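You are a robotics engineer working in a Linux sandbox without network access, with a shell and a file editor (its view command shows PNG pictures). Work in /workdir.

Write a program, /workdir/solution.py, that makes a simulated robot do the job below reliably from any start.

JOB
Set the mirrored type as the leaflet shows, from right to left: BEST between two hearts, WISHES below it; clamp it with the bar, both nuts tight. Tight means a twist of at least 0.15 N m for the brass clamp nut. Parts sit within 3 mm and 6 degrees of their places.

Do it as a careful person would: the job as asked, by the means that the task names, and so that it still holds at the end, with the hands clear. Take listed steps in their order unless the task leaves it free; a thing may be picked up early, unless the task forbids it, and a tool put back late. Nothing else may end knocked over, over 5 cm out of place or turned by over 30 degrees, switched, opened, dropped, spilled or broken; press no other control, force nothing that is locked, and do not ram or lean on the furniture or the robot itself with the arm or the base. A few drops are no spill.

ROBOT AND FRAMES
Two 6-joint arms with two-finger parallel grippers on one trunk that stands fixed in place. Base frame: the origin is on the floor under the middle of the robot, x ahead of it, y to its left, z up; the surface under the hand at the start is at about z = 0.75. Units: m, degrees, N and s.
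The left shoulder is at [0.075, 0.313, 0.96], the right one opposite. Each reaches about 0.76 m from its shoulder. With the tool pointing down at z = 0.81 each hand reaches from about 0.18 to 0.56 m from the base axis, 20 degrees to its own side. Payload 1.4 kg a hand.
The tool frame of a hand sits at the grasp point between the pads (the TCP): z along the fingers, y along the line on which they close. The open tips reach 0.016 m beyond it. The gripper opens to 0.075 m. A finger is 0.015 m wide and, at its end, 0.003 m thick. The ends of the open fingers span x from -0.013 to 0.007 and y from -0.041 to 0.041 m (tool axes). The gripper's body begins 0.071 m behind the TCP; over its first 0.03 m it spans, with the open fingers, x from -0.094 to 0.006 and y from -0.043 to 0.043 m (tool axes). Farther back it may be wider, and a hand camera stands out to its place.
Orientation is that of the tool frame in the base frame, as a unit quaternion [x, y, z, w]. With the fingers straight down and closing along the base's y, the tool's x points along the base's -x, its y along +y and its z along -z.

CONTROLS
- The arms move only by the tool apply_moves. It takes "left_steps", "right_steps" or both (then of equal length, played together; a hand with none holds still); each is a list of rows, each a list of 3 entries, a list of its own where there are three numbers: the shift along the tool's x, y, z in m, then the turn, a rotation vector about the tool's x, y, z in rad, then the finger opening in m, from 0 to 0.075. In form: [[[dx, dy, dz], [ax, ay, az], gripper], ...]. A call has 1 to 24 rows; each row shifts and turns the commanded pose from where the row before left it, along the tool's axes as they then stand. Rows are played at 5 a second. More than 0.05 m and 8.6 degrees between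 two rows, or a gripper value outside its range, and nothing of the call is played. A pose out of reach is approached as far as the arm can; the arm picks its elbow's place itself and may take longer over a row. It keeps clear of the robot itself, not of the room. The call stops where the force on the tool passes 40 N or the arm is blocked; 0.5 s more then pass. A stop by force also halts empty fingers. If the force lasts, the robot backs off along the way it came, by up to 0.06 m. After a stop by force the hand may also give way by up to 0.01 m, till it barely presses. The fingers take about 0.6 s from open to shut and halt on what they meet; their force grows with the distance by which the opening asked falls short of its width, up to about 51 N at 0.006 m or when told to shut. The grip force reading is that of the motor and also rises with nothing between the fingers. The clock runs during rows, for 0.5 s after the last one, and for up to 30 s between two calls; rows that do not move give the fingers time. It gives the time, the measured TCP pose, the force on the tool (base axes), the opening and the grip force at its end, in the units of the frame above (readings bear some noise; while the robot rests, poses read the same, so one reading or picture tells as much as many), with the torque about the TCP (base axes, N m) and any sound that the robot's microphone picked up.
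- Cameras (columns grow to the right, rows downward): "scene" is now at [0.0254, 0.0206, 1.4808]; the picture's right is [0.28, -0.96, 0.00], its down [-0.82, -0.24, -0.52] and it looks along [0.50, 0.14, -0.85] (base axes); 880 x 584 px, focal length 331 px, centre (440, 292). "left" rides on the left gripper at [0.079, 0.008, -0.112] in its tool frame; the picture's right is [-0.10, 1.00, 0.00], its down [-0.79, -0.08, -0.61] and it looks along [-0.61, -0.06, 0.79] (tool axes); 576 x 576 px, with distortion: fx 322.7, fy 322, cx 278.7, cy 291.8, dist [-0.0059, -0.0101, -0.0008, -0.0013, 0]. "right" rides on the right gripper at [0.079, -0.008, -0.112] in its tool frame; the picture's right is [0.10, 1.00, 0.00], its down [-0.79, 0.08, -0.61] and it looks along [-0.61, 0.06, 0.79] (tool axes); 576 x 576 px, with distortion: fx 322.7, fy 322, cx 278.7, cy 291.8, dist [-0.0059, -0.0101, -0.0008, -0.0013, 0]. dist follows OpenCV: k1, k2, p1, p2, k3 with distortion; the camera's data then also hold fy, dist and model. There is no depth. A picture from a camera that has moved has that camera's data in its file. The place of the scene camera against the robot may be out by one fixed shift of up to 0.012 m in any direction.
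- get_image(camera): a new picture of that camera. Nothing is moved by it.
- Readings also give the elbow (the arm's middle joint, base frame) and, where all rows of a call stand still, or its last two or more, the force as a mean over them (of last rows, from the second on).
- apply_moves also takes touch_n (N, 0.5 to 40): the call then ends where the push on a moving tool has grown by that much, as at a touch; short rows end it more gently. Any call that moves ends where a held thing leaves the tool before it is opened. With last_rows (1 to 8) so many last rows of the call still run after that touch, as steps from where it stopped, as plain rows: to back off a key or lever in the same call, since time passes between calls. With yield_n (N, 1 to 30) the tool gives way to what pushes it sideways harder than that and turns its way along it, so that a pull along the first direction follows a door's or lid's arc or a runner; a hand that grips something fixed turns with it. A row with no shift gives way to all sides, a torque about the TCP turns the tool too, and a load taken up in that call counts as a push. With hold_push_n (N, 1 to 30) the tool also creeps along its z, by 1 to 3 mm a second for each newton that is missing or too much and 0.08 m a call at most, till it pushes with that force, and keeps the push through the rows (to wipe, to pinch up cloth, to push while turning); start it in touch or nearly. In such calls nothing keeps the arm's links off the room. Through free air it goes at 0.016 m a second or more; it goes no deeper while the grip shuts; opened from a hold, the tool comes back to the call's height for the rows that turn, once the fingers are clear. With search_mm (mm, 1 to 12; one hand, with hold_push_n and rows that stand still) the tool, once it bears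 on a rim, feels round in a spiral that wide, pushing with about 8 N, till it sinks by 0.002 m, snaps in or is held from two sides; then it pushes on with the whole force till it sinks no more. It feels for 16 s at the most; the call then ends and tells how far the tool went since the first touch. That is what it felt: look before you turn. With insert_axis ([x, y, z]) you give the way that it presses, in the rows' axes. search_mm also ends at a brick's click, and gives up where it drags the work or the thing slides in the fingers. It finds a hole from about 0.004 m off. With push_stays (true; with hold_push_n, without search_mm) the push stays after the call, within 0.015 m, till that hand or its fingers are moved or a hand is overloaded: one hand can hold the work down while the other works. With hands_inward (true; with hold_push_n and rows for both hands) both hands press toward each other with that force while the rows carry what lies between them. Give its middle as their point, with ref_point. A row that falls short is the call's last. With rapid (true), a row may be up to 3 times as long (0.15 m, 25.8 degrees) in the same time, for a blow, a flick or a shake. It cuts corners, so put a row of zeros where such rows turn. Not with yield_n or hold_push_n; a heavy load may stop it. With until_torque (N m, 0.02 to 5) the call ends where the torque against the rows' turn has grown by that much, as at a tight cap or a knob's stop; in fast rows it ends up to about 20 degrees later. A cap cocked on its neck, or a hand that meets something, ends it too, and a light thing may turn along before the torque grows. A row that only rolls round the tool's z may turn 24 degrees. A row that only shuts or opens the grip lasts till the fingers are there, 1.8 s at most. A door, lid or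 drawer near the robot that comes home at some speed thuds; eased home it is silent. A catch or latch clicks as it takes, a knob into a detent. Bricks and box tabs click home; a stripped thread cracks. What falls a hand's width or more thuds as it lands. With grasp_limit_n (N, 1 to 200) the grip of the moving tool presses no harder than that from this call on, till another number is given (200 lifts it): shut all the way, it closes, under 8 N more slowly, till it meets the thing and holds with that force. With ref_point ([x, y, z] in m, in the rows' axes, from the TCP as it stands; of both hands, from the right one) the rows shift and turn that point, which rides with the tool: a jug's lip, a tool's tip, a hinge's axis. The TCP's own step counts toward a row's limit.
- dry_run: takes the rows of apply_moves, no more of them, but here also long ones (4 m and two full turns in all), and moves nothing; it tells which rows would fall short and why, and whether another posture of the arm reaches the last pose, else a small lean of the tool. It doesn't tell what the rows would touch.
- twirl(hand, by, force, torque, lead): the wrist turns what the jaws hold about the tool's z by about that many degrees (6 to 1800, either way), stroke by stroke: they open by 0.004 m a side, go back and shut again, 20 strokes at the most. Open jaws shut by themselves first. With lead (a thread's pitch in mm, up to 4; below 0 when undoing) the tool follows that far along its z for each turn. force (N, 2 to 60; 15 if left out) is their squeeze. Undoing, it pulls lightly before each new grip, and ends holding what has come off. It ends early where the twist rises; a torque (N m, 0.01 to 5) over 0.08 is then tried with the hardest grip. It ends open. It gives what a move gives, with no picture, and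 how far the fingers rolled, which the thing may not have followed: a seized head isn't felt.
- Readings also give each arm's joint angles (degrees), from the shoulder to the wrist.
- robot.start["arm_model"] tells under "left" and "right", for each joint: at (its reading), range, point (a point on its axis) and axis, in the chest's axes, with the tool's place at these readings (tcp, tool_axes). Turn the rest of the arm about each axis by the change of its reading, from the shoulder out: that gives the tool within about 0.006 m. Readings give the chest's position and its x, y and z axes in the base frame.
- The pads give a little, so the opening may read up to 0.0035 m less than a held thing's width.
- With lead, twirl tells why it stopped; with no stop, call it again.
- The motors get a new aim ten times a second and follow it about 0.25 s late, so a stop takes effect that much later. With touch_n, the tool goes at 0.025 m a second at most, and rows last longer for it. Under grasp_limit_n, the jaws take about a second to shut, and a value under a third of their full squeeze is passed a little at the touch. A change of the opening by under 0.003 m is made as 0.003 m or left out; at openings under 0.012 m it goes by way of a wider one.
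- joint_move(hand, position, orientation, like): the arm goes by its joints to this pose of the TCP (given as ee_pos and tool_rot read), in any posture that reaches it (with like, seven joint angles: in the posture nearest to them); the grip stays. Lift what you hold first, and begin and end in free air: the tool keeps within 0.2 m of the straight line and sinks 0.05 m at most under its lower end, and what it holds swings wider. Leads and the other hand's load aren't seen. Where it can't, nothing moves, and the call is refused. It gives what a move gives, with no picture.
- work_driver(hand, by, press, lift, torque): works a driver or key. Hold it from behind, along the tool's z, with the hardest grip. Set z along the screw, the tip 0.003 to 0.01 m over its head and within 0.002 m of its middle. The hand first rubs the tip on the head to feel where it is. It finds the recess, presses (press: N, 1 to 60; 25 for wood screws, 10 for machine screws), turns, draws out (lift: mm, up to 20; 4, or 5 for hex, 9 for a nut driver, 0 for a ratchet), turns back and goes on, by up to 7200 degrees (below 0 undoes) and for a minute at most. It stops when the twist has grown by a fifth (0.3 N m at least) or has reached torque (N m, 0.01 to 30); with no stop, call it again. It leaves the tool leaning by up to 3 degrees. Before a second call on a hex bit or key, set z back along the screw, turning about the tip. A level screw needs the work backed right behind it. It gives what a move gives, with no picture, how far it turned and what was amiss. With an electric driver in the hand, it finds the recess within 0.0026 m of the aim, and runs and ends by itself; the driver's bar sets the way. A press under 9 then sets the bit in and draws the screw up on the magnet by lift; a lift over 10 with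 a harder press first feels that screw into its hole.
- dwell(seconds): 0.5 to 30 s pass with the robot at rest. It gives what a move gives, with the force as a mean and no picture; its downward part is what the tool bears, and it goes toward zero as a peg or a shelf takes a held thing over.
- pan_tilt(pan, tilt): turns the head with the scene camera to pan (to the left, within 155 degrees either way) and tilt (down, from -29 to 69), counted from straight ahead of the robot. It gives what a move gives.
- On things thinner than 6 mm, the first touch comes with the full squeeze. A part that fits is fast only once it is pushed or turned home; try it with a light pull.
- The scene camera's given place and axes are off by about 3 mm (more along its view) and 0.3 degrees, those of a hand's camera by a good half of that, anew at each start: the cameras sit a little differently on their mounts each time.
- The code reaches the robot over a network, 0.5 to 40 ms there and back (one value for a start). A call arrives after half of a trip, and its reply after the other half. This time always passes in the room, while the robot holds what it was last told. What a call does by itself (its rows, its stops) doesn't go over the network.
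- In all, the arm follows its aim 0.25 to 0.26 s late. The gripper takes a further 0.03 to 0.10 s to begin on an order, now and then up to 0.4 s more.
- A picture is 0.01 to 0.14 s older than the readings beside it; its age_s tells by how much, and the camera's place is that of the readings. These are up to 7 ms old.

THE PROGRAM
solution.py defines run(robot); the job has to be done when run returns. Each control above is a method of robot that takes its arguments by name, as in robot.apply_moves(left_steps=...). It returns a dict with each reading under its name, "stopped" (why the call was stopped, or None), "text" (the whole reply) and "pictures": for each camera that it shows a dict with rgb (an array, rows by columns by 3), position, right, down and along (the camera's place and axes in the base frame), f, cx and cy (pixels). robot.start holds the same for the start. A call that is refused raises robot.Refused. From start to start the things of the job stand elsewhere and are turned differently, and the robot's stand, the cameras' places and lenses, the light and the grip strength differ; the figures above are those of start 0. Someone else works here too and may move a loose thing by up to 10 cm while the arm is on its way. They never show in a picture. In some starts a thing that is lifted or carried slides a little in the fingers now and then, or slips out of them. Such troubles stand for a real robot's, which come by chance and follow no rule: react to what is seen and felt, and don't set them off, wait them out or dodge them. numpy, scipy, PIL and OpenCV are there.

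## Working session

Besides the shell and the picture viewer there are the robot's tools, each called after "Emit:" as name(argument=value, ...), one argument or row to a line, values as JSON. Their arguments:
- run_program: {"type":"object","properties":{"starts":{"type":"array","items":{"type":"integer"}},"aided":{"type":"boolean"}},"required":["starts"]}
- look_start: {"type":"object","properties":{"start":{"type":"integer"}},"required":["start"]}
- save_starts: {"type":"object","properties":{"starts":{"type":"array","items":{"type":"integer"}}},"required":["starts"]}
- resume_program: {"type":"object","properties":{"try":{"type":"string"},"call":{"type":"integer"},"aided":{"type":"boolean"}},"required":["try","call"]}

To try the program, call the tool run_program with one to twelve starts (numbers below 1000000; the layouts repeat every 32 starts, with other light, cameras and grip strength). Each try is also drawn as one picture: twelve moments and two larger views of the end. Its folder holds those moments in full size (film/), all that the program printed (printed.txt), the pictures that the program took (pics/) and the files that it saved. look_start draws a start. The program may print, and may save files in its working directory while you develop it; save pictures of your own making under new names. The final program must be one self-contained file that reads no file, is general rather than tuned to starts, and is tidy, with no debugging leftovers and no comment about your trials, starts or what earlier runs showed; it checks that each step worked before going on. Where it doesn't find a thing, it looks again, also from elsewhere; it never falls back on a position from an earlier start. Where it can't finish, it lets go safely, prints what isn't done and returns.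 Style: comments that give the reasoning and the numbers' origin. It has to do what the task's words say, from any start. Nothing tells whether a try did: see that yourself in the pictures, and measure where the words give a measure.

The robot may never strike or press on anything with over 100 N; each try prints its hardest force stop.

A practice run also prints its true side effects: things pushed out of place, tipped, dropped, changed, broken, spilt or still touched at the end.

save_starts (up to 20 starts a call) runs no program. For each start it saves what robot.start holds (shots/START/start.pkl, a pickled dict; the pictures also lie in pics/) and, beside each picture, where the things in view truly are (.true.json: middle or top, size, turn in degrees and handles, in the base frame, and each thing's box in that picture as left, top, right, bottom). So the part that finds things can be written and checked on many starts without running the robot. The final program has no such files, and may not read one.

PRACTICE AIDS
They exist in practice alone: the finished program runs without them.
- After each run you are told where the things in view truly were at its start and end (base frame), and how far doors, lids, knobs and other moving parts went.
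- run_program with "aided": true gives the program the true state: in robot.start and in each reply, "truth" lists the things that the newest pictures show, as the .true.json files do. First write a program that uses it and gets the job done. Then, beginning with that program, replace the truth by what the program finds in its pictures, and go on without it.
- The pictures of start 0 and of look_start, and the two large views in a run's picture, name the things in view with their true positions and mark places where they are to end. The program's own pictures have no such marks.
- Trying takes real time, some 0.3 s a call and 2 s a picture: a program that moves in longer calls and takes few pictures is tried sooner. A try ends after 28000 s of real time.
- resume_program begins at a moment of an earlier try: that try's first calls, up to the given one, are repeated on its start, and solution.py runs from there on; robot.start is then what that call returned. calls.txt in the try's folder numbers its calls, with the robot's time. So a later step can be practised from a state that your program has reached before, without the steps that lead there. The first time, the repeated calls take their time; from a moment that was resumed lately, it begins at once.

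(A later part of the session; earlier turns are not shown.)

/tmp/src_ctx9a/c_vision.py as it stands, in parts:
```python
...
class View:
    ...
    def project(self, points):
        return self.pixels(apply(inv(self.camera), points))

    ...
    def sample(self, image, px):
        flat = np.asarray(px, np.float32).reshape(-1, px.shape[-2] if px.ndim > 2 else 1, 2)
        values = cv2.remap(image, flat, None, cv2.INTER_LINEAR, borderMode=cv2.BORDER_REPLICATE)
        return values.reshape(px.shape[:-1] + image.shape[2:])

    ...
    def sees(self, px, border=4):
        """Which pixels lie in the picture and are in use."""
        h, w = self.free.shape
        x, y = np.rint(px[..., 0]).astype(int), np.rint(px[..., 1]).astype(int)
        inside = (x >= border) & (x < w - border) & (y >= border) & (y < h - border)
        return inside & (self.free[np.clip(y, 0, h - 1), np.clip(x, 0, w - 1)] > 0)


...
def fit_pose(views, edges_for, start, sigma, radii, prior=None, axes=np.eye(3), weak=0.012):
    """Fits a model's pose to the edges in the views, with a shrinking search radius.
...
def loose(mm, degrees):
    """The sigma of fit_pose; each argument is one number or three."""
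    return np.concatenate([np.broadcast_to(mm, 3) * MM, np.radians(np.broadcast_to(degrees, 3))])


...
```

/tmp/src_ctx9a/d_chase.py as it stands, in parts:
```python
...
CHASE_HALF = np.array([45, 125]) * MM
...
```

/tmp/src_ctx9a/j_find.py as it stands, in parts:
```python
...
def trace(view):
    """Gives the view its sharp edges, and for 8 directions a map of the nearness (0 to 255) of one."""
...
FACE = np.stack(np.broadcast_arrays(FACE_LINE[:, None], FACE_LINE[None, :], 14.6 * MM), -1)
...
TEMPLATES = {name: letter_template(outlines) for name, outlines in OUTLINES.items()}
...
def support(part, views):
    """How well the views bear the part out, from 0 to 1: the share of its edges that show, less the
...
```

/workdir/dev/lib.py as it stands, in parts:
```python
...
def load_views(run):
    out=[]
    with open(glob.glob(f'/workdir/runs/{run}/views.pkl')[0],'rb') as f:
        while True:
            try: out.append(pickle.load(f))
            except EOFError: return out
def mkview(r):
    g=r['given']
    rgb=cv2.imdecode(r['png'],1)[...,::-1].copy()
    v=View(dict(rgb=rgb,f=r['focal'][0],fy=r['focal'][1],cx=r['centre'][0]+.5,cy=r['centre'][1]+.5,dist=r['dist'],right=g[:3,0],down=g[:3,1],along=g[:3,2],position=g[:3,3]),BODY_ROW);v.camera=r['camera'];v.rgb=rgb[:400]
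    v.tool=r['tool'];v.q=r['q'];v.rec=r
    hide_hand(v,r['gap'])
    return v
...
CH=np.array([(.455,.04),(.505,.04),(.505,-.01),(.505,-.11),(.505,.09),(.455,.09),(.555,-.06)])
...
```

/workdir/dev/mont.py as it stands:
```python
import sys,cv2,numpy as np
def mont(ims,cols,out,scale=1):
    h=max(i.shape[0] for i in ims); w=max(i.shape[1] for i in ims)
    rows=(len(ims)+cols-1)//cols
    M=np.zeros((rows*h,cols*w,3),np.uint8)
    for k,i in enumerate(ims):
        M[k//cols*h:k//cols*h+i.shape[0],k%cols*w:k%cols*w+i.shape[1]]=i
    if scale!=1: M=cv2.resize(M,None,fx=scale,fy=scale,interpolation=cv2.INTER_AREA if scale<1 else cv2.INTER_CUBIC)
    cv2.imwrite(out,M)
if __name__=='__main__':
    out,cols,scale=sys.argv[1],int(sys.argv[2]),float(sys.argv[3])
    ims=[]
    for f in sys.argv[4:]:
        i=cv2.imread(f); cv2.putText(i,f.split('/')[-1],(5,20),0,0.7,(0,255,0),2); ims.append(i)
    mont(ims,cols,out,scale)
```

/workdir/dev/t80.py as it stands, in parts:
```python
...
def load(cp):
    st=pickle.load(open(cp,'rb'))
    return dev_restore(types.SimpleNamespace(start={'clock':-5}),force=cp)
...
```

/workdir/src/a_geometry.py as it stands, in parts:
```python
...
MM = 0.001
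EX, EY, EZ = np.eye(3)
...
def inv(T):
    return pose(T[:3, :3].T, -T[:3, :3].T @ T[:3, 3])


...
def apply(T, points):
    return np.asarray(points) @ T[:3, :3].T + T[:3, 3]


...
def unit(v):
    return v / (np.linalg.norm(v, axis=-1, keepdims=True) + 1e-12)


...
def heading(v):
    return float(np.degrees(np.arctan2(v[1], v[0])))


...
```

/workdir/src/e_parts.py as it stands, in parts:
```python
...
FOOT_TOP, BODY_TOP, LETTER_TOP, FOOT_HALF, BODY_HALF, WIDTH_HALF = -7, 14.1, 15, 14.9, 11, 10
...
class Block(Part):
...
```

```bash
cd /workdir; cat runs/032_start18/dev.txt | grep -v "chase \[\|hover\|land\|slide\|press" | cut -c1-220 | sed -n 1,140p; cd dev; python3 show.py 032_start18
```

```text
   bar 0.82 [97.26 91.59  0.23] [ 0.01  1.   -0.  ] [-0.  0.  1.]
   found [('nut', '0.77', [1, -275]), ('S block', '0.74', [-164, -210]), ('F block', '0.67', [35, 180]), ('B block', '0.64', [5, -190]), ('N block', '0.69', [-25, 179]), ('A block', '0.69', [36, 293]), ('nut', '0.78', [7
CHECKPOINT survey t=83.3
## heart block left cost 2.64 at [-53. 274.   3.] up [-0.  0.  1.] z [-0. -0. -1.] w 20.0 ('stop', array([-180.,   30.]), array([0., 0., 1.])) t=83
   reached [-0.05  0.32 -1.36]
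   took 0.78 [0.05 0.9  0.19] 0.0 0.019
   put heart block 0.84 [0.11 0.83 0.39] 1.5
## heart block right cost 1.64 at [-180.   31.   -6.] up [-0. -0.  1.] z [ 0.34 -0.   -0.94] w 22.0 home t=112
   reached [ 0.27  0.03 -1.05]
   took 0.74 [-2.58  0.84  2.66] 0.2 0.0213
   above  [ 5.9 -4.   5.5] rot [-12.2  -9.    0.9] ('err', [0.7, 0.2, 2.1], ([4, 0, 17], 15, -90.0))
   corner [-4.7  1.8 -7.2] rot [-10.9  -8.1   1. ] ('err', [4.9, -2.2, 3.2], ([-2, 3, 5], 14, -90.0))
   verdict -9.1 [-0.12 -0.78 -2.7 ] 0.8 0.70
   misses 0:0.0
   SET 0 [('heart', [0, 0, 0], 0, -90.0)]
CHECKPOINT fill0 t=147.4
## B block right cost 2.65 at [   5. -190.    3.] up [0. 0. 1.] z [-0.64 -0.   -0.77] w 22.0 home t=147
   reached [-1.31  0.13 -0.43]
   took 0.79 [-1.12  0.82  0.84] 0.1 0.0213
   above  [ 4.7 -4.5  3.7] rot [-12.2  -9.2   0.9] ('err', [-0.1, 1.6, -1.2], ([2, 1, 12], 15, -90.0))
   corner [-5.3  2.  -4.6] rot [-10.9  -7.6   1. ] ('err', [5.3, -2.5, 0.7], ([-2, 3, 5], 13, -90.0))
   verdict -4.1 [0.42 0.33 0.6 ] 0.5 0.69
   misses 1:0.5
   SET 1 [('b', [0, 0, 0], 0, -89.0)]
CHECKPOINT fill1 t=176.5
## E block left cost 4.63 at [-79. 222.  -0.] up [ 0.27 -0.32  0.91] z [-0.16  0.27 -0.95] w 22.0 ('stop', array([-180.,  210.]), array([ 0., -0.,  1.])) t=176
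   FAIL: the E block isn't where it should be
   found [('E block', '0.79', [-98, 234])]
## E block left cost 5.15 at [-88. 148. -11.] up [-0.  1.  0.] z [-0.77  0.   -0.64] w 22.0 ('stop', array([-180.,   90.]), array([0.  , 0.17, 0.98])) t=195
   reached [0.59 0.38 1.53]
   took 0.77 [-1.24  0.84  0.71] 0.1 0.0213
   put E block 0.82 [1.   2.79 0.06] 0.5
## E block right cost 4.02 at [-179.   93.   -6.] up [-0.  0.  1.] z [-0.77  0.   -0.64] w 22.0 home t=216
   reached [-0.22 -0.1  -0.39]
   took 0.78 [-0.32  0.73 -0.11] 0.3 0.0209
   above  [ 6.  -3.2  6.1] rot [-11.7  -9.4   1.2] ('err', [1.7, -2.6, -0.5], ([5, -2, 15], 15, -89.0))
   corner [-5.7  6.4 -4.7] rot [-10.5  -7.8   1.4] ('err', [5.8, -6.8, 0.8], ([-2, 3, 5], 14, -89.0))
   verdict -4.4 [-0.05  1.78 -0.33] 1.8 0.62
   misses 
   SET 2 [('e', [0, 0, 0], 0, -89.0)]
   misses 0:0.7 1:0.5 2:0.4
CHECKPOINT fill2 t=254.8
## S block right cost 3.97 at [ -55. -301.    4.] up [-0.  0.  1.] z [-0.77  0.   -0.64] w 22.0 home t=254
   reached [-0.4  -0.89 -0.52]
   took 0.72 [-0.22  0.98 -1.68] 0.1 0.0209
   above  [ 4.7 -3.6  5.9] rot [-12.   -8.9   1. ] ('err', [0.8, -2.2, -0.2], ([3, -2, 15], 15, -91.0))
   corner [-5.1  5.8 -6.6] rot [-11.   -8.2   1.2] ('err', [5.3, -6.4, 1.5], ([-2, 3, 4], 14, -91.0))
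   verdict -4.6 [-0.45  2.   -0.34] 2.0 0.00
   misses 
   SET 3 [('s', [-1, 0, 0], 0, -91.0)]
   misses 0:0.5 1:0.0 2:0.5 3:0.0
CHECKPOINT fill3 t=290.9
## T block left cost 4.99 at [ 94. 300.   3.] up [ 0. -0.  1.] z [-0.5   0.   -0.87] w 22.0 ('stop', array([-120.,  -30.]), array([ 0., -0.,  1.])) t=290
   reached [-0.28 -0.27 -0.68]
   took 0.72 [ 0.61  0.94 -1.41] 0.0 0.0213
   put T block 0.76 [-0.47 -0.9   0.6 ] 0.5
## T block right cost 4.52 at [-120.  -31.   -5.] up [-0.  0.  1.] z [-0.77  0.   -0.64] w 22.0 home t=316
   reached [ 1.66 -0.78 -1.02]
   took 0.82 [-2.1   0.81 -0.04] 0.1 0.0205
   above  [ 3.5 -3.9  2.1] rot [-11.9  -8.8   0.8] ('err', [0.0, 0.2, 0.6], ([1, 0, 12], 14, -90.0))
   corner [-4.   5.8 -5.2] rot [-11.1  -8.    1.2] ('err', [4.2, -6.3, 1.1], ([-2, 3, 5], 14, -90.0))
   verdict -3.9 [0.18 2.37 0.18] 2.4 0.72
   misses 4:1.0
   SET 4 [('t', [0, 1, 0], 0, -90.0)]
CHECKPOINT fill4 t=348.7
## block right cost 5.27 at [  60. -359.  -11.] up [-0.  1.  0.] z [-0.77  0.   -0.64] w 22.0 ('stop', array([-180.,  -60.]), array([0., 0., 1.])) t=348
   changed: the heart block lies otherwise than it seemed
## heart block right cost 5.11 at [  60. -353.  -10.] up [0. 1. 0.] z [-0.77 -0.   -0.64] w 22.0 ('stop', array([-120.,  120.]), array([0.  , 0.17, 0.98])) t=352
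   reached [-0.36 -2.07 -0.89]
   foot; again [ 0.98 -0.99  0.48]
   opening 0.0289
   FAIL: the heart block isn't where it should be
   found [('heart block', '0.70', [58, -360])]
## heart block right cost 5.02 at [  58. -360.   -6.] up [0. 1. 0.] z [-0.77 -0.   -0.64] w 22.0 ('stop', array([-180.,  -60.]), array([0., 0., 1.])) t=375
   reached [ 0.35 -0.77  0.2 ]
   took 0.73 [-2.38  0.93  0.1 ] 0.1 0.0213
   put heart block 0.73 [ 2.65  1.94 -0.21] 0.4
## heart block left cost 4.01 at [-177.  -58.   -6.] up [-0. -0.  1.] z [-0.77 -0.   -0.64] w 22.0 home t=400
   reached [-0.49  0.36 -0.06]
   took 0.78 [-0.36  0.81  0.06] 0.1 0.0213
   above  [ 3.2 -4.4  3.2] rot [-11.9  -8.7   0.8] ('err', [0.3, 3.7, 0.5], ([1, 3, 13], 15, -91.0))
   corner [-1.2 -0.5 -8.5] rot [-11.9  -8.7   0.8] ('err', [0.6, -0.2, 4.2], ([-3, 3, 5], 16, -91.0))
   verdict -5.9 [-0.09  0.97 -0.29] 1.0 0.56
   misses 0:0.5 1:1.4 2:2.1 3:2.2 4:1.6 5:1.1
   SET 5 [('heart', [-1, 1, 0], 0, -91.0)]
   misses 0:0.5 1:0.5 2:0.7 3:0.2 4:0.5 5:0.5
CHECKPOINT fill5 t=453.2
## block left cost 2.76 at [ -4. 363. -11.] up [-0.  1.  0.] z [ 0.5  -0.   -0.87] w 22.0 ('stop', array([-120.,  -30.]), array([0.  , 0.17, 0.98])) t=453
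   reached [-0.18  0.78  0.42]
   took 0.68 [ 1.57  1.04 -0.11] 0.2 0.0213
   put heart block 0.74 [-2.92  6.71  0.16] 1.8
   found []
   found []
   found []
   found []
   found []
>> Not done: setting the type, laying the bar, tightening the nuts (no W was found).
0 survey l | 3 survey r | 18 survey l | 30 take l | 32 put l | 34 take r | 36 set0 r | 38 proof r | 39 take r | 41 set1 r | 43 proof r | 44 take l | 45 survey l | 50 take l | 52 put l | 54 take r | 56 set2 r | 58 proof r | 59 survey r | 62 take r | 64 set3 r | 66 proof r | 67 survey r | 70 take l | 72 put l | 74 take r | 76 set4 r | 78 proof r | 79 take r | 81 survey r | 86 take r | 88 put r | 90 take l | 92 set5 l | 94 proof l | 95 survey l | 98 survey r | 101 take l | 103 put l | 105 survey l | 116 survey r | 140 survey l | 162 survey r | 186 survey l | 208 survey r | 220
```

```bash
cd /workdir/dev; python3 show.py 032_start18 101:105 zoom; cp /tmp/a.png /tmp/b.png; python3 show.py 032_start18 101:105 raw
```

```text
(no output)
```

View /tmp/b.png

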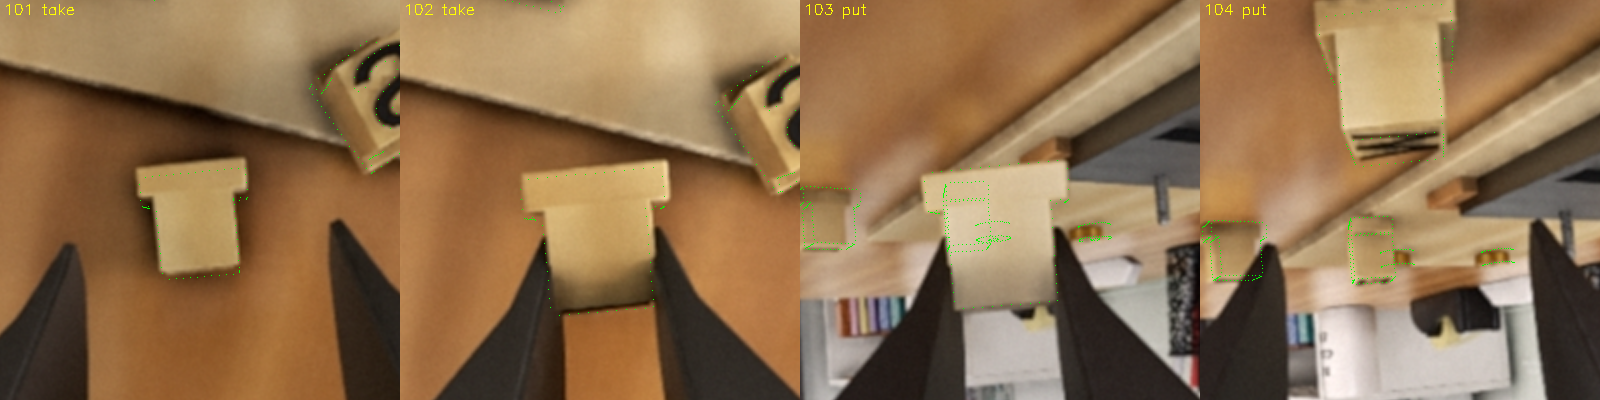

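View /tmp/a.png

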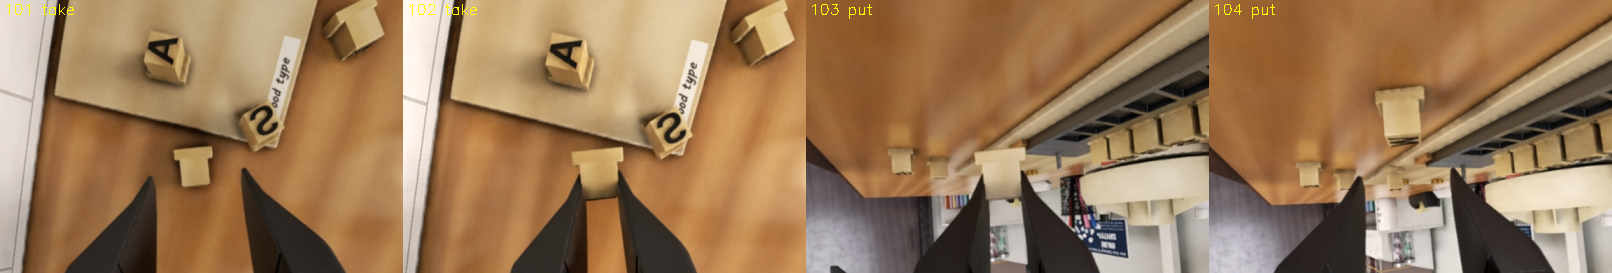

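```bash
cd /workdir/dev
cat > t90.py <<'E'
from lib import *
from multiprocessing import Pool
def job(run):
    R=load_views(run);C=pickle.load(open(f'/workdir/runs/{run}/C.pkl','rb'))['C']
    off=np.append(C[:2,3]-CH[np.argmin(np.linalg.norm(CH-C[:2,3],axis=1))],0)
    out=[]
    for i,r in enumerate(R):
        if r['tag'] not in('take','put','survey') or 'parts' not in r or not r['truth']: continue
        v=None
        parts=r['parts'][:-1] if r['grip'] is not None else r['parts']
        for kind,T,glyph in parts:
            if kind!='Block': continue
            sight=apply(inv(T),r['camera'][:3,3])-EZ*LETTER_TOP*MM
            if unit(sight)[2]<.25 or np.linalg.norm(sight)>.33: continue
            if (np.abs(apply(inv(C),T[:3,3])[:2])<CHASE_HALF).all(): continue
            tr=[t for t in r['truth'] if 'block' in t['name'] and 'centre' in t and np.linalg.norm(np.array(t['centre'])+off-T[:3,3])<.012]
            if len(tr)!=1: continue
            v=v or mkview(r)
            px=v.project(apply(T,FACE))
            if v.sees(px[8:-8,8:-8],1).mean()<.95: continue
            trace(v);p=Block(T)
            p.pose=fit_pose([v],p.edges,T,loose(3,6),(4,3,2))[0]
            m=support(p,[v])
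            if m<.45: continue
            sight=apply(inv(p.pose),r['camera'][:3,3])-EZ*LETTER_TOP*MM
            face=v.sample(v.smooth[...,1],v.project(apply(p.pose,FACE)))
            out.append(dict(run=run,i=i,tag=r['tag'],name=tr[0]['name'].split()[-3],yaw=tr[0]['yaw'],tilt=tr[0]['tilt'],T=p.pose,sight=sight,face=face,m=m,known=glyph))
    return out
if __name__=='__main__':
    runs=[os.path.basename(p) for p in sorted(glob.glob('/workdir/runs/032_start*')+glob.glob('/workdir/runs/029_start*'))]
    with Pool(2) as P: D=sum(P.map(job,runs,1),[])
    pickle.dump(D,open('/tmp/letters.pkl','wb'));print(len(D))
E
time OMP_NUM_THREADS=1 python3 t90.py
```

```text
1645
real	0m52.475s
user	1m31.563s
sys	0m4.523s
```

```bash
cd /workdir/dev; cat > t91.py <<'E'
from lib import *
D=pickle.load(open('/tmp/letters.pkl','rb'))
names=list(TEMPLATES);rows=[]
for d in D:
    f=d['face'];M=np.array([[cv2.matchTemplate(im,TEMPLATES[n],cv2.TM_CCOEFF_NORMED).max() for n in names] for im in (f,f[::-1,::-1].copy())])
    t,b=np.unravel_index(M.argmax(),M.shape);el=unit(d['sight'])[2];w=(el*.2/np.linalg.norm(d['sight']))**2
    second=np.sort(M.max(0))[-2]
    true=d['name'].upper() if d['name']!='heart' else 'heart'
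    yaw=heading(d['T'][:3,0])+180*t
    dy=(yaw-90-d['yaw']+180)%360-180
    rows.append((names[b]==true,abs(dy)<60,el,w,M.max(),M.max()-second,M[t,b]-M[1-t,b],names[b],true,d['run'],d['i'],d['tag']))
ok=np.array([r[0] for r in rows]);A=np.array([r[2:7] for r in rows]);ori=np.array([r[1] for r in rows])
for lo,hi in((.25,.3),(.3,.35),(.35,.4),(.4,.45),(.45,.5),(.5,.6),(.6,.7),(.7,.8),(.8,1.1)):
    s=(A[:,0]>lo)&(A[:,0]<=hi)&(A[:,1]>.1)&(A[:,2]>.7)
    print(lo,hi,((A[:,0]>lo)&(A[:,0]<=hi)).sum(),s.sum(),(~ok[s]).sum())
print('wrong accepted')
for r in rows:
    if not r[0] and r[4]>.65: print(np.array(r[2:7]),r[7:])
print('orientation wrong')
for g in names:
    s=np.array([r[8]==g for r in rows])&ok&(A[:,2]>.7)&(A[:,1]>.1)
    print(g,s.sum(),(~ori[s]).sum(),'margin',np.percentile(A[s,3],[0,5,50]),'match',np.percentile(A[s,2],[5,50]),'turn',np.percentile(A[s&ori,4],[0,5,50]),A[s&~ori,4][:8])
E
python3 t91.py
```

```text
0.25 0.3 21 2 0
0.3 0.35 50 7 1
0.35 0.4 43 15 0
0.4 0.45 53 33 0
0.45 0.5 59 49 1
0.5 0.6 119 113 0
0.6 0.7 229 222 0
0.7 0.8 313 304 1
0.8 1.1 731 700 3
wrong accepted
[0.31 0.08 0.73 0.12 0.24] ('heart', 'A', '029_start16', 84, 'take')
[0.35 0.19 0.72 0.14 0.  ] ('I', 'H', '029_start17', 81, 'put')
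[0.49 0.09 0.7  0.07 0.  ] ('I', 'T', '029_start18', 123, 'survey')
[0.26 0.11 0.69 0.02 0.05] ('heart', 'W', '029_start19', 77, 'put')
[0.34 0.19 0.7  0.13 0.05] ('heart', 'W', '029_start22', 43, 'put')
[0.48 0.11 0.73 0.06 0.09] ('heart', 'W', '029_start22', 49, 'take')
[0.21 0.02 0.66 0.14 0.03] ('heart', 'W', '029_start4', 82, 'take')
[0.23 0.09 0.72 0.15 0.11] ('heart', 'W', '032_start18', 104, 'put')
[0.43 0.08 0.92 0.02 0.  ] ('I', 'T', '032_start21', 59, 'take')
[0.74 0.8  0.75 0.08 0.  ] ('I', 'T', '032_start21', 77, 'take')
[0.93 1.23 0.71 0.16 0.66] ('F', 'E', '032_start26', 61, 'take')
[0.91 1.33 0.7  0.18 0.69] ('F', 'E', '032_start26', 62, 'take')
[1.   1.17 0.82 0.04 0.  ] ('I', 'T', '032_start26', 71, 'take')
[0.78 0.69 0.65 0.06 0.46] ('F', 'E', '032_start29', 75, 'take')
orientation wrong
heart 98 16 margin [0.22 0.31 0.38] match [0.84 0.95] turn [0.17 0.25 0.32] [0.38 0.29 0.27 0.27 0.3  0.27 0.48 0.23]
B 53 0 margin [0.07 0.11 0.23] match [0.75 0.93] turn [0.11 0.13 0.17] []
E 133 18 margin [0.   0.04 0.2 ] match [0.77 0.92] turn [0.27 0.42 0.52] [0.45 0.5  0.6  0.34 0.62 0.64 0.67 0.25]
S 365 30 margin [0.04 0.15 0.24] match [0.82 0.94] turn [0.01 0.03 0.05] [0.01 0.01 0.03 0.03 0.06 0.03 0.04 0.02]
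T 103 13 margin [0.04 0.13 0.19] match [0.82 0.94] turn [0.03 0.19 0.39] [0.46 0.38 0.39 0.33 0.37 0.36 0.37 0.36]
W 119 2 margin [0.02 0.18 0.36] match [0.78 0.91] turn [0.16 0.22 0.33] [0.11 0.1 ]
I 102 55 margin [0.02 0.04 0.18] match [0.89 0.95] turn [0. 0. 0.] [0. 0. 0. 0. 0. 0. 0. 0.]
H 120 17 margin [0.02 0.2  0.28] match [0.88 0.94] turn [0.   0.   0.01] [0.   0.   0.   0.01 0.   0.   0.   0.  ]
A 126 0 margin [0.08 0.22 0.32] match [0.86 0.96] turn [0.43 0.52 0.74] []
F 43 0 margin [0.1  0.22 0.25] match [0.9  0.93] turn [0.35 0.86 0.94] []
N 177 114 margin [0.03 0.18 0.25] match [0.82 0.95] turn [0. 0. 0.] [0.   0.01 0.01 0.   0.   0.01 0.   0.  ]
```

```bash
cd /workdir/dev; cat ../src/m_type.py; cat > t92.py <<'E'
from lib import *
D=pickle.load(open('/tmp/letters.pkl','rb'))
want=[('029_start16',84),('029_start17',81),('029_start18',123),('029_start22',49),('032_start18',104),('032_start21',59),('032_start21',77),('032_start26',61),('032_start26',71),('032_start29',75)]
names=list(TEMPLATES);ims=[]
for d in D:
    if (d['run'],d['i']) in want:
        f=d['face'];M=np.array([[cv2.matchTemplate(im,TEMPLATES[n],cv2.TM_CCOEFF_NORMED).max() for n in names] for im in (f,f[::-1,::-1].copy())])
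        true=d['name'].upper() if d['name']!='heart' else 'heart'
        if names[M.max(0).argmax()]!=true:
            im=cv2.cvtColor(cv2.resize(np.clip(f/f.max()*255,0,255).astype(np.uint8),None,fx=3,fy=3),8);cv2.putText(im,'%s %.2f'%(true,d['m']),(2,12),0,.45,(0,0,255));ims.append(im)
cv2.imwrite('/tmp/a.png',np.hstack(ims))
E
python3 t92.py
```

```text
# ---------------------------------------------------------------- setting the type
# A pocket is only 0.35 mm a side larger than a block's foot, less than the arm can be steered to. So
# the block comes down tilted, with one corner first and some millimetres inside the pocket. It is
# pushed into the pocket's corner, set upright and pressed home. That corner is the near left one:
# the block then leans away from those already set.

SEAT = 9.5 * MM                                        # a set block's middle over the chase's top
CORNER = np.array([-FOOT_HALF, WIDTH_HALF, -15]) * MM
LETTER_PLAY = 1.6                                      # mm; a set letter shows no farther from its place
INSIDE = np.array([4.5, 4.5])                          # mm; along y it may just brush the next block


def seat(k):
    return pose(pos=POCKETS[k] + SEAT * EZ)


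def full_tilt(world, k):
    """Degrees about x and y. With these the corner sinks 3.5 mm before the foot meets the far rims.
    The 4 mm to a block on the left leave room for less."""
    return np.array([7 if k % 6 < 5 and k + 1 in world.type else 12, 9])


def cornered(k, inside, height, tilt, twist=0.0):
    """A block's pose in the chase's frame: its leading corner so many mm inside of its place and over
    the chase's top."""
    R = about(EZ, twist) @ about(EX, -tilt[0]) @ about(EY, -tilt[1])
    corner = POCKETS[k] + CORNER * [1, 1, 0] + np.array([inside[0], -inside[1], height]) * MM
    return pose(R, corner - R @ CORNER)


def setting_costs(hands, world, part, k):
    """Of each grip for setting the block in pocket k; an I may go in either way round."""
    grips, options = GRIPS[Block], []
    across = grips.widths == Block.jaws[0].width * MM      # only across the body is there room for the fingers
    for turn in (np.eye(4), HALF_TURN)[:1 + (part.glyph in ("I", None))]:
        T, besides = world.chase @ seat(k) @ turn, np.full(grips.costs.shape, np.inf)
        # The fingers widen toward the hand, and 3 mm off they would come down on the next block.
        spare = finger_room(T @ grips.tools[across], (2 * BODY_HALF - 6) * MM, world.type_boxes) / MM
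        besides[across] = np.where(spare > 1.5, np.clip((4 - spare) / 3, 0, 1), np.inf)
        # Tilted and sunk into the pocket, a hand that leans may come down on the chase.
        tilted, open_to = world.chase @ cornered(k, INSIDE, -5, full_tilt(world, k)) @ turn @ grips.tools, np.isfinite(besides)
        besides[open_to] += 0.3 * np.maximum(0, -world.clearance(tilted[open_to], 2 * BODY_HALF * MM, [part], limit=0.007) / MM)
        options.append(grip_costs(hands, world, part, T, 6 * MM, besides)
                       + 0.5 * np.array([strain(hand, tilted, 64) for hand in hands]) + 1.2 * obliqueness(hands[0], tilted) ** 6)
    return np.min(options, 0)


def see_chase(view, world, hand):
    """Updates world.seen to what this view shows, and tells whether it showed the chase."""
    filled = list(world.type)
    bodies = [one for k in filled for one in placed(seat(k), Block.shape)]
    bare = chase_edges(2.5 * MM, filled)

    def edges(eye):
        found = [bare(eye)]
        for k in filled:
            block = Block(None)
            block.glyph = TEXT[k]
            own = block.edges(eye - seat(k)[:3, 3])
            found.append(own[own[:, 2] > 0] + np.append(seat(k)[:3, 3], np.zeros(4)))
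        found = np.concatenate(found)
        return found[in_sight(found[:, :3], eye, bodies)] if bodies else found

    hidden = world.studs + [one for part in world.parts if not (part.home and isinstance(part, Block)) for one in part.boxes]
    if hand.part is not None:
        hidden += placed(view.tool @ inv(hand.grip), hand.part.shape)
    view, fits = view.without(hidden), []
    # From close by, the fit's radius of 6 pixels is only 2 mm.
    for shift in sorted(square(4 * MM, 4 * MM) @ [EX, EY], key=np.linalg.norm):
        fits.append(fit_pose([view], edges, shifted(world.seen, shift), loose((3, 3, 1.5), 0.4), (6, 4, 3, 2, 2), world.seen))
        if fits[-1][1] > 0.75:
            break
    T, share, count = max(fits, key=lambda f: f[1])
    dbg('   chase', (T - world.chase)[:3, 3] * 1000, '%.2f' % share, count, len(fits))
    if share > 0.5 and count > 40:
        world.seen = T
    return world.seen is T


def letter_miss(view, T, glyph):
    """How far, in mm, the letter shows from where the pose T puts it; nan where it is hidden."""
    px = view.project(apply(T, FACE))
    if not view.sees(px[8:-8, 8:-8], 1).all():
        return np.nan
    match = cv2.matchTemplate(view.sample(view.smooth[..., 1], px), TEMPLATES[glyph], cv2.TM_CCOEFF_NORMED)
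    peak = np.unravel_index(match.argmax(), match.shape) - (np.array(match.shape) - 1) / 2
    return np.hypot(*peak) * FACE_STEP / MM if match.max() > 0.65 else 9.0


def aligned(views, world, hand):
    """The views that show the chase, with their cameras put so that all show it at one place."""
    kept = [(view, inv(world.seen) @ view.camera) for view in views if see_chase(view, world, hand)]
    for view, camera in kept:
        view.camera = world.seen @ camera
    return [view for view, _ in kept]


def type_misses(views, world):
    """By pocket. Seen from 30 degrees aside, a block that stands on the rim shows 3.5 mm off."""
    misses = {k: [letter_miss(view, world.seen @ seat(k), TEXT[k]) for view in views] for k in world.type}
    misses = {k: np.nanmedian(seen) for k, seen in misses.items() if np.isfinite(seen).any()}
    dbg('   misses', ' '.join('%d:%.1f' % m for m in misses.items()))
    return misses


def find_displaced(views, world, block):
    """Looks near its pocket for a block that may stand on the rim, lean in it or sit in the next one.
    Between its neighbours only its upper half shows. Returns the support; the block is home if no
    other pose fits clearly better than its seat."""
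    home = world.seen @ seat(block.pocket)
    views = showing(views, home[:3, 3], 6)
    if not views:
        return 0.0
    for view in views:
        trace(view)
    upper = copy.copy(block)
    upper.coarse = np.concatenate([Block.coarse[Block.coarse[:, 2] > 0], LETTER_EDGES[block.glyph][::2]])
    poses = np.array([resting(Block, home[:3, :3] @ about(EZ, turn) @ about(EX, roll) @ about(EY, pitch), home[:3, 3], home[2, 3] - 15 * MM)
                      for turn in (-20, -10, 0, 10, 20) for roll in range(-36, 37, 9) for pitch in range(-20, 21, 10)])
    moves = np.array([(x, y, z) for x, y in square(27, 1.5) if abs(x) < 13 for z in (0, 3, 6)]) * MM
    scores = sweep(views, upper, poses, moves)
    trials = []
    for start, sigma in [(home, loose(0.7, 1))] + [(shifted(poses[k], moves[scores[k].argmax()]), loose(2, 6))
                                                   for k in np.argsort(-scores.max(1))[:8]]:
        trial = copy.copy(block)
        trial.pose, trial.screens = start, world.type_boxes
        trial.pose = fit_pose(views, trial.edges, start, sigma, (4, 3, 2))[0]
        glyph, _, _, weight = read_letter(trial.pose, views)
        same = glyph == block.glyph or weight < 0.2
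        trials.append((same * (support(trial, views) + (0 if trials else 0.06)), trial.pose))
    merit, T = max(trials, key=lambda trial: trial[0])
    block.home = merit > 0.5 and T is trials[0][1]
    block.pose = block.pose if block.home else T
    return merit


# Rows of the push into the corner: force in N, and the corner's aim. Wood on steel has a friction of
# about 1, so a slanting push would stick at the first wall: it goes left first, then toward the robot.
CORNER_PUSH = [((0, 1.5, -3), (4.5, 3)), ((0, 3, -3), (4.5, 0.5)), ((0, 4.5, -3), (4.5, -2)), ((-1, 6, -3), (3.5, -3)),
               ((-2.5, 4.5, -3), (2, -2)), ((-4, 3, -3), (0, -1)), ((-5.5, 2, -3), (-2, 0)), ((-6, 2, -3), (-3, 0)),
               ((-4.5, 4.5, -3), (-1, -1)), ((-4, 4, -3), (0, 0))]
# Rows that set it upright and press it home: force, the corner's height, share of the tilt, twist.
RIGHTING = [((-3, 3, -3), -4, 0.8, 0), ((-3, 3, -3), -4, 0.6, 0), ((-3, 3, -3), -4, 0.4, 0), ((-3, 3, -3), -5, 0.25, 0),
            ((-2, 2, -4), -5, 0.1, 0), ((-1, 1, -6), -6, 0, 0), ((0, 0, -8), -6, 0, 2), ((0, 0, -8), -6, 0, -2),
            ((0, 0, -10), -6, 0, 0), ((0, 0, -10), -6, 0, 0)] + [((0, 0, -3), -6, 0, 0)] * 3


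def set_block(hand, world, k):
    part, tilt = hand.part, full_tilt(world, k)
    if part.glyph == "I":
        tools = np.array([world.chase @ cornered(k, INSIDE, 0, tilt) @ turn @ hand.grip for turn in (np.eye(4), HALF_TURN)])
        costs = strain(hand, tools, 64) + crowding(world, lifted(tools, 4 * MM), hand.width, part)
        hand.grip = HALF_TURN @ hand.grip if costs[1] < costs[0] else hand.grip

    def tool(inside, height):
        return world.seen @ cornered(k, inside, height, tilt) @ hand.grip

    def pressing(force, inside, height, share=1.0, twist=0.0):
        block = world.seen @ cornered(k, inside, height, share * tilt, twist)
        point = apply(block, CORNER * ([1, 1, 1] if share else [0, 0, 1]))
        return hand.bearing(block @ hand.grip, point, world.seen[:3, :3] @ force)

    def corner():
        return (apply(inv(world.seen) @ hand.pose @ inv(hand.grip), CORNER) - POCKETS[k] - CORNER * [1, 1, 0]) / MM

    hand.travel(tool((2, 0), 32), world)
    for aside in ((0, 0), (0, 2), (2, 0), (0, -2), (-1.5, 0)):
        view = hand.look()
        merit = check_held(hand, view, world)
        see_chase(view, world, hand)
        inside = INSIDE + aside
        # It passes the top of its neighbour, 24 mm high, without coming closer to it.
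        hand.steer(tool(inside * [1, 0], 24))
        for where, height in ((inside * [1, 0.2], 13), (inside, 4)):
            if hand.steer(tool(where, height)) > 6 * MM:
                raise Failure(f"something was in the way of the {part.name}")
        dbg('   hover', '%.2f' % merit, (inv(tool(inside, 4)) @ hand.pose)[:3, 3] * 1000)
        note(hand, 'above', world.seen, k)
        hand.play([pressing((0, 0, 0), inside, height) for height in (1, -2, -4, -6, -6.5)])
        note(hand, 'land', world.seen, k)
        if corner()[2] < 0:
            hand.play([pressing(force, where, -3.5) for force, where in CORNER_PUSH])
            note(hand, 'corner', world.seen, k)
            hand.play([pressing(force, (0, 0), *rest) for force, *rest in RIGHTING])
            note(hand, 'press', world.seen, k)
            view = hand.look()
            see_chase(view, world, hand)
            merit = check_held(hand, view, world)
            off = (inv(world.seen @ seat(k)) @ view.tool @ inv(hand.grip))[:3, 3] / MM
            dbg('   verdict', '%.1f' % corner()[2], off, '%.1f %.2f' % (np.hypot(*off[:2]), merit))
            # On the rim it would stand 6 mm higher, and the next pocket is 24 mm away.
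            if off[2] < 2.8 and np.hypot(*off[:2]) < 6:
                break
        # Straight up, and clear of the next block, which friction would lift out.
        here = hand.biased(hand.pose)
        clear = shifted(here, np.clip(-corner()[1] - 1, 0, 4) * MM * EY + 3 * MM * EZ)
        hand.play(hand.line(hand.aim, here) + hand.line(here, clear, 0.003) + hand.line(clear, shifted(clear, 0.03 * EZ), 0.008))
        hand.go(hand.biased(tool((2, 0), 32)))
    else:
        raise Failure(f"the {part.name} didn't go into its pocket")
    part.pose, part.pocket, part.home = world.chase @ seat(k), k, True
    world.parts.append(part)
    let_go(hand, hand.width, 6 * MM)
```

View /tmp/a.png

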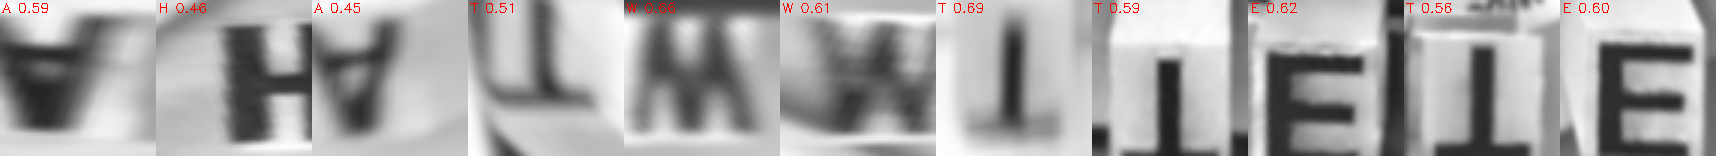

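```bash
cd /workdir; cat src/k_plan.py src/f_world.py src/i_survey.py
```

```text
# ---------------------------------------------------------------- choosing grips and stopovers
# A part that lies on its side, points the wrong way or is on the wrong arm's side can't go home in
# one grip. It is then put down on the free desk in front of the board and taken anew.

HOVER = 0.045          # from here a grip is looked at; it clears a block of 30 mm
GRIP_STEP = 10         # degrees between the grips round one closing line
TIP = 17 * MM          # from the TCP to the fingertips
SLACK = 12 * MM        # how much wider than a part the fingers come down


def upward(tools):
    """The steepest way up that keeps a part between the open fingers."""
    closing = tools[..., :3, 1]
    return unit(EZ - closing * closing[..., 2:])


def lifted(tools, by):
    tools = tools.copy()
    tools[..., :3, 3] += by * upward(tools)
    return tools


def finger_room(tools, gap, boxes):
    """The distance between the fingers' ends, taken closely, and the boxes."""
    fingers = np.concatenate([finger_points(gap, side, range(17, -14, -3)) for side in (-1, 1)])
    return gaps(fingers @ np.swapaxes(tools[..., :3, :3], -1, -2) + tools[..., None, :3, 3], boxes, 0.01).min(-1)


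class Grips:
    """All grips on one kind of part: tool poses in its frame by jaw, turn and variant."""

    def __init__(self, kind):
        jaws = [jaw._replace(closing=sign * jaw.closing) for sign in (1, -1) for jaw in kind.jaws]
        variants = list(itertools.product(enumerate(kind.depths), kind.asides, kind.tips))
        self.usual = len(kind.asides) * len(kind.tips)      # the second depth, square and in the middle
        self.tools = np.zeros((len(jaws), 360 // GRIP_STEP, len(variants), 4, 4))
        self.costs = np.zeros(self.tools.shape[:3])
        self.widths, self.leans = np.array([jaw.width * MM for jaw in jaws]), np.array([jaw.lean for jaw in jaws])
        for j, jaw in enumerate(jaws):
            for k in range(self.tools.shape[1]):
                approach = about(jaw.closing, k * GRIP_STEP) @ (-EZ if jaw.closing[2] == 0 else EX)
                T = pose(np.stack([np.cross(jaw.closing, approach), jaw.closing, approach], 1), jaw.middle * MM)
                self.tools[j, k] = [pose(about(EY, tip)) @ T @ pose(pos=[aside * MM, 0, depth * MM - TIP])
                                    for (_, depth), aside, tip in variants]
            # The fingers must not meet the part anywhere but on those faces, as on a block's foot.
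            clear = finger_room(self.tools[j], self.widths[j] + (6 + 0.1 * max(kind.tips)) * MM, kind.shape) > 2.8 * MM
            self.costs[j] = np.where(clear & [abs(aside) <= jaw.aside for _, aside, _ in variants], jaw.cost, np.inf)
        self.costs += [0.12 * rank ** 1.5 + 0.02 * abs(aside) + 0.3 * (abs(aside) > 6) + 0.03 * abs(tip) for (rank, _), aside, tip in variants]


GRIPS = {kind: Grips(kind) for kind in (Block, Nut, Bar)}


def strain(hand, tools, lean=52):
    """The cost of reaching these tool poses from above; one more grip would cost 1."""
    cost = np.full(tools.shape[:-2], np.inf)
    steep = tools[..., 2, 2] < -np.cos(np.radians(lean))
    room = np.minimum(hand.room(tools[steep]), hand.room(lifted(tools[steep], HOVER)) + 3)
    cost[steep] = np.where(room > 6, 0.8 * np.clip((22 - room) / 16, 0, 1) ** 2 + 0.4 * (1 + tools[steep][:, 2, 2]), np.inf)
    return cost


def obliqueness(hand, tools):
    """The sine of the angle between the vertical and the camera's sight to the fingertips. A picture
    tells a held part's range only to 2 mm, and this share of that goes sideways."""
    return np.sqrt(1 - (tools[..., 2, :3] @ unit(hand.mount[:3, 3] - TIP * EZ)) ** 2)


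def crowding(world, tools, gap, part):
    """The cost of what stands near these tool poses and the way down to them."""
    spare = np.min([world.clearance(lifted(tools, by), gap, [part], limit=0.012) for by in (0, 0.012, 0.026, HOVER)], 0)
    return np.where(spare > 0, 0.6 * np.clip(1 - spare / (4 * MM), 0, 1) ** 2, np.inf)


def grip_costs(hands, world, part, T, slack=SLACK, besides=0.0):
    """For the part at pose T, by hand, jaw, turn and variant, on top of the costs besides."""
    grips = GRIPS[type(part)]
    tools = T @ grips.tools
    costs = np.array([strain(hand, tools) for hand in hands]) + grips.costs + besides
    for j, width in enumerate(grips.widths):
        open_to = np.isfinite(costs[:, j]).any(0)
        if open_to.any():
            costs[:, j, open_to] += crowding(world, tools[j, open_to], width + slack, part)
    return costs


def stopovers(world, part, count=10):
    """Poses in which the part could be put down, at the freest spots, and what each costs."""
    spots = desk_grid(world.chase, (-0.18, -0.12), (-0.27, 0.27))
    others = np.array([other.pose[:2, 3] for other in world.parts if other is not part] + [[0, 0]])
    length = [0, 0.2 if isinstance(part, Bar) else 0]
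    near = np.linalg.norm(np.maximum(np.abs(spots[:, None, :2] - others) - length, 0), axis=2).min(1)
    crowd = np.where(near > 0.045, np.clip((0.11 - near) / 0.06, 0, 1) ** 2, np.inf)
    order = crowd + np.abs(spots[:, 1] - world.chase[1, 3])
    poses, costs = [], []
    for _ in range(count):
        best = order.argmin()
        order = order + 0.3 * np.exp(-(np.linalg.norm(spots - spots[best], axis=1) / 0.04) ** 2)
        if isinstance(part, Nut):
            turns = [(about(EX, flip), 0.0) for flip in (0, 180)]
        elif isinstance(part, Bar):
            turns = [(world.chase[:3, :3] @ about(EZ, yaw), 0.0) for yaw in (0, 180)]
        else:
            stances = [(np.eye(3), 0.0)] + [(about(axis, sign * tilt), 0.3) for axis, tilt in ((EX, 90), (EY, 100.4)) for sign in (1, -1)]
            turns = [(about(EZ, yaw) @ stance, cost) for stance, cost in stances for yaw in range(0, 360, 30)]
        poses += [resting(part, R, spots[best], DESK_Z) for R, _ in turns]
        costs += [crowd[best] + cost for _, cost in turns]
    return np.array(poses), np.array(costs)


class Move:
    """One grip. The fingers come down at approach and turn the part square to them, which gives grip.
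    The part goes home if stopover is None, else it is let go at release to lie there."""

    def __init__(self, cost, hand, approach, grip, width, stopover=None, release=None):
        self.cost, self.hand, self.approach, self.grip, self.width = cost, hand, approach, grip, width
        self.stopover, self.release = stopover, release


def plan(hands, world, part, homing, direct=True):
    """The first move of the cheapest sequence; homing gives the cost of going home with each grip.
    A block whose letter isn't known yet has to stand upright on the desk first."""
    grips = GRIPS[type(part)]
    squared = np.repeat(grips.tools[:, :, ::len(part.tips)], len(part.tips), 2)
    unread = isinstance(part, Block) and part.glyph is None
    places, place_costs = stopovers(world, part)
    upright = np.abs(places[:, 2, 2]) > 0.99
    # At a stopover only the reach and the desk are weighed at first, for one variant of each grip.
    tools = places[:, None, None] @ grips.tools[:, :, grips.usual]
    points, keep = gripper_points(0.035)
    above = np.array([(T[..., 2, :3] @ points[::3].T - keep[::3]).min(-1) + T[..., 2, 3] > DESK_Z - 2 * MM for T in tools])
    there = np.array([np.where(above, strain(hand, tools), np.inf) for hand in hands], np.float32)
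    # Letting go with a lean is like holding the part by a neighbouring turn of the same jaw.
    steps = np.arange(-4, 5)
    limits = np.where(upright[:, None], grips.leans, np.minimum(grips.leans, GRIP_STEP))[..., None]
    leaning = np.array([np.roll(there, -step, -1) + place_costs[:, None, None]
                        + np.where(abs(step) * GRIP_STEP <= limits, 0.5 * (step * GRIP_STEP / (limits + 1)) ** 2, np.inf)
                        for step in steps], np.float32)
    putting, there = leaning.min(0), there + grips.costs.min(-1) + 1
    remaining = np.where(upright | (not unread), (there + homing.min(-1)[:, None]).min((0, 2, 3)), np.inf)
    for _ in range(3):
        onward = (putting + remaining[:, None, None]).min(1)
        remaining = np.minimum(remaining, (there + onward[:, None]).min((0, 2, 3)))

    taking = grip_costs(hands, world, part, part.pose) + 1
    costs = taking + homing + (0 if direct and not unread else np.inf)
    h, j, k, v = np.unravel_index(costs.argmin(), costs.shape)
    best = Move(costs.min(), hands[h], grips.tools[j, k, v], squared[j, k, v], grips.widths[j])
    bounds = taking + onward[..., None]
    for h, j, k, v in zip(*np.unravel_index(np.argsort(bounds, None)[:80], bounds.shape)):
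        if bounds[h, j, k, v] >= best.cost - 0.05:
            break
        ahead, grip = leaning[:, h, :, j, k] + remaining, squared[j, k, v]
        s, p = np.unravel_index(np.argsort(ahead, None)[:16], ahead.shape)
        turns = tools[p, j, (k + steps[s]) % tools.shape[2], :3, :3] @ grip[:3, :3].T
        releases = np.array([resting(part, R, spot, DESK_Z) for R, spot in zip(turns, places[p, :3, 3])])
        costs = taking[h, j, k, v] + ahead[s, p] + crowding(world, releases @ grip, grips.widths[j] + SLACK, part)
        if costs.min() < best.cost:
            best = Move(costs.min(), hands[h], grips.tools[j, k, v], grip, grips.widths[j],
                        places[p[costs.argmin()]], releases[costs.argmin()])
    return best
# ---------------------------------------------------------------- what stands on the desk

class World:
    """The parts, and the fixed things as they were measured from the chase's top, in mm."""

    def __init__(self, chase):
        self.chase, self.parts = chase, []
        self.seen = chase      # as a hand's camera last showed it; the loose board may creep a little
        self.unseen = []       # where parts may lie that aren't known yet
        self.doubts = []       # where a part was thought to be that a close look didn't bear out
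        desk, board, studs = ((z - CHASE_Z) / MM for z in (DESK_Z, BOARD_Z, STUD_TOP_Z))
        self.ground = placed(chase, [box((-600, -900, -200), (600, 900, desk)), box((-65, -330, -200), (125, 330, board))])
        self.studs = placed(chase, [box((-3, y - 3, 0), (3, y + 3, studs)) for y in (-STUD_Y / MM, STUD_Y / MM)])
        self.frame = placed(chase, [box((-53, -133, -50), (53, 133, 0))])      # the chase in its brackets
        # Behind the board: the leaflet, which leans back by 28 degrees, a box, an organiser and pens.
        leaflet = placed(pose(about(EY, 28), [0.135, 0, desk * MM]), [box((0, 172, -50), (100, 600, 305))])
        self.behind = placed(chase, leaflet + [box((225, -70, -50), (500, 172, 70)), box((178, -240, -50), (500, -140, 85)),
                                               box((205, -700, -50), (500, -70, 150))])
        self.rests = placed(chase, [box((78, y - 5, board), (114, y + 5, -4)) for y in (-60, 60)])
        # What shows edges in a picture without being a loose part: solid things, and the outlines of
        # the board and of the desk's front, and the board's label.
        self.scenery = (self.studs + self.rests + placed(chase, [box((-54, -134, board), (54, 134, 0)),
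                                                                 box((-61, 248, board), (-46, 325, board))]))
        outlines = [rectangle(0.095, 0.33, z * MM, 0.03) for z in (board, desk)] + [rectangle(0.3, 0.9, desk * MM, 0.045)]
        self.lines = [apply(chase, np.linspace(a, b, 30)) for outline in outlines for a, b in zip(outline, np.roll(outline, 1, 0))]

    @property
    def type(self):
        """The blocks that are set, by pocket."""
        return {part.pocket: part for part in self.parts if isinstance(part, Block) and part.home}

    @property
    def type_boxes(self):
        return [one for k in self.type for one in placed(self.seen @ seat(k), Block.shape)]

    def floor(self, points):
        """The height of what lies under each point."""
        local = apply(inv(self.chase), points)[..., :2]

        def within(middle, half):
            return (np.abs(local - middle[:2]) < half).all(-1)

        on_type = np.any([within(POCKETS[k], 0.012) for k in self.type] + [within(EZ, 0)], 0)
        return np.select([on_type, within(EZ, CHASE_HALF), within(0.03 * EX, (0.095, 0.33))], [TYPE_TOP_Z, CHASE_Z, BOARD_Z], DESK_Z)

    def boxes(self, but=()):
        return (self.ground + self.studs + self.rests + self.frame + self.behind + self.unseen
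                + [one for part in self.parts if part not in but for one in part.boxes])

    def clearance(self, tools, gap, but=(), carried=None, limit=0.03):
        """For each of the tool poses (n, 4, 4), the least distance that the hand has to spare.
        carried are further points in tool axes."""
        points, keep = gripper_points(gap)
        if carried is not None:
            points, keep = np.concatenate([points, carried]), np.append(keep, np.full(len(carried), 2 * MM))
        spread = points @ tools[:, :3, :3].transpose(0, 2, 1) + tools[:, None, :3, 3]
        return (gaps(spread, self.boxes(but), limit) - keep).min(1)
# ---------------------------------------------------------------- looking over the desk

def desk_grid(chase, xs, ys, step=0.03):
    """Points at a block's half height over this stretch of the chase's frame."""
    return apply(chase, [[x, y, 0.0] for x in np.arange(xs[0], xs[1] + 1e-6, step) for y in np.arange(ys[0], ys[1] + 1e-6, step)])


def look_over(hand, world, spots, times=3, most=12):
    """Takes pictures till each spot has shown so many times, each time from another side."""
    targets = spots[np.unique(np.floor(spots[:, :2] / 0.06), axis=0, return_index=True)[1]]
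    turns = [tool_down(*t) for t in itertools.product(range(-150, 151, 30), (-15, 0, 15, 30), (-20, 0, 20))]
    options = np.array([hand.viewpoint(np.zeros(3), R, away, 17) for R in turns for away in (0.22, 0.27)])
    options = np.concatenate([options + pose(np.zeros((3, 3)), target) * [[1], [1], [1], [0]] for target in targets])
    options = options[hand.room(options) > 8]
    options = options[np.random.default_rng(len(world.parts)).permutation(len(options))[:1200]]
    options = options[world.clearance(options, hand.gap, limit=0.04) > 0.025]
    if not len(options):
        return []
    cameras = options @ hand.camera_in_tool
    sights = spots - cameras[:, None, :3, 3]
    ranges = np.linalg.norm(sights, axis=2)
    free = cv2.erode(hand.blank.free, np.ones((41, 41), np.uint8), borderValue=0)
    px = np.clip(np.rint(hand.blank.pixels(sights @ cameras[:, :3, :3])).astype(int), 0, np.array(free.shape[::-1]) - 1)
    sights /= ranges[..., None]
    # Beyond 0.35 m a letter's stroke is under 4 pixels wide; in a flat view things hide each other.
    worth = free[px[..., 1], px[..., 0]] * (ranges < 0.35) * (sights[..., 2] < -0.6) * np.minimum(1, 0.28 / ranges)
    need, chosen = np.full(len(spots), float(times)), []
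    while len(chosen) < most:
        gain = worth @ np.where(need > 0.3, need, 0) ** 1.5
        best = gain.argmax()
        if gain[best] < 0.5 + 0.04 * len(spots):
            break
        chosen.append(options[best])
        need -= worth[best]
        worth = worth * np.where(worth[best] > 0, np.minimum(1, np.linalg.norm(sights - sights[best], axis=2) / 0.35), 1)
    views = []
    while chosen:
        nearest = np.abs(hand.joints(np.array(chosen))[0] - hand.q).max(1).argmin()
        hand.travel(chosen.pop(nearest), world)
        views.append(hand.look())
    return views
```

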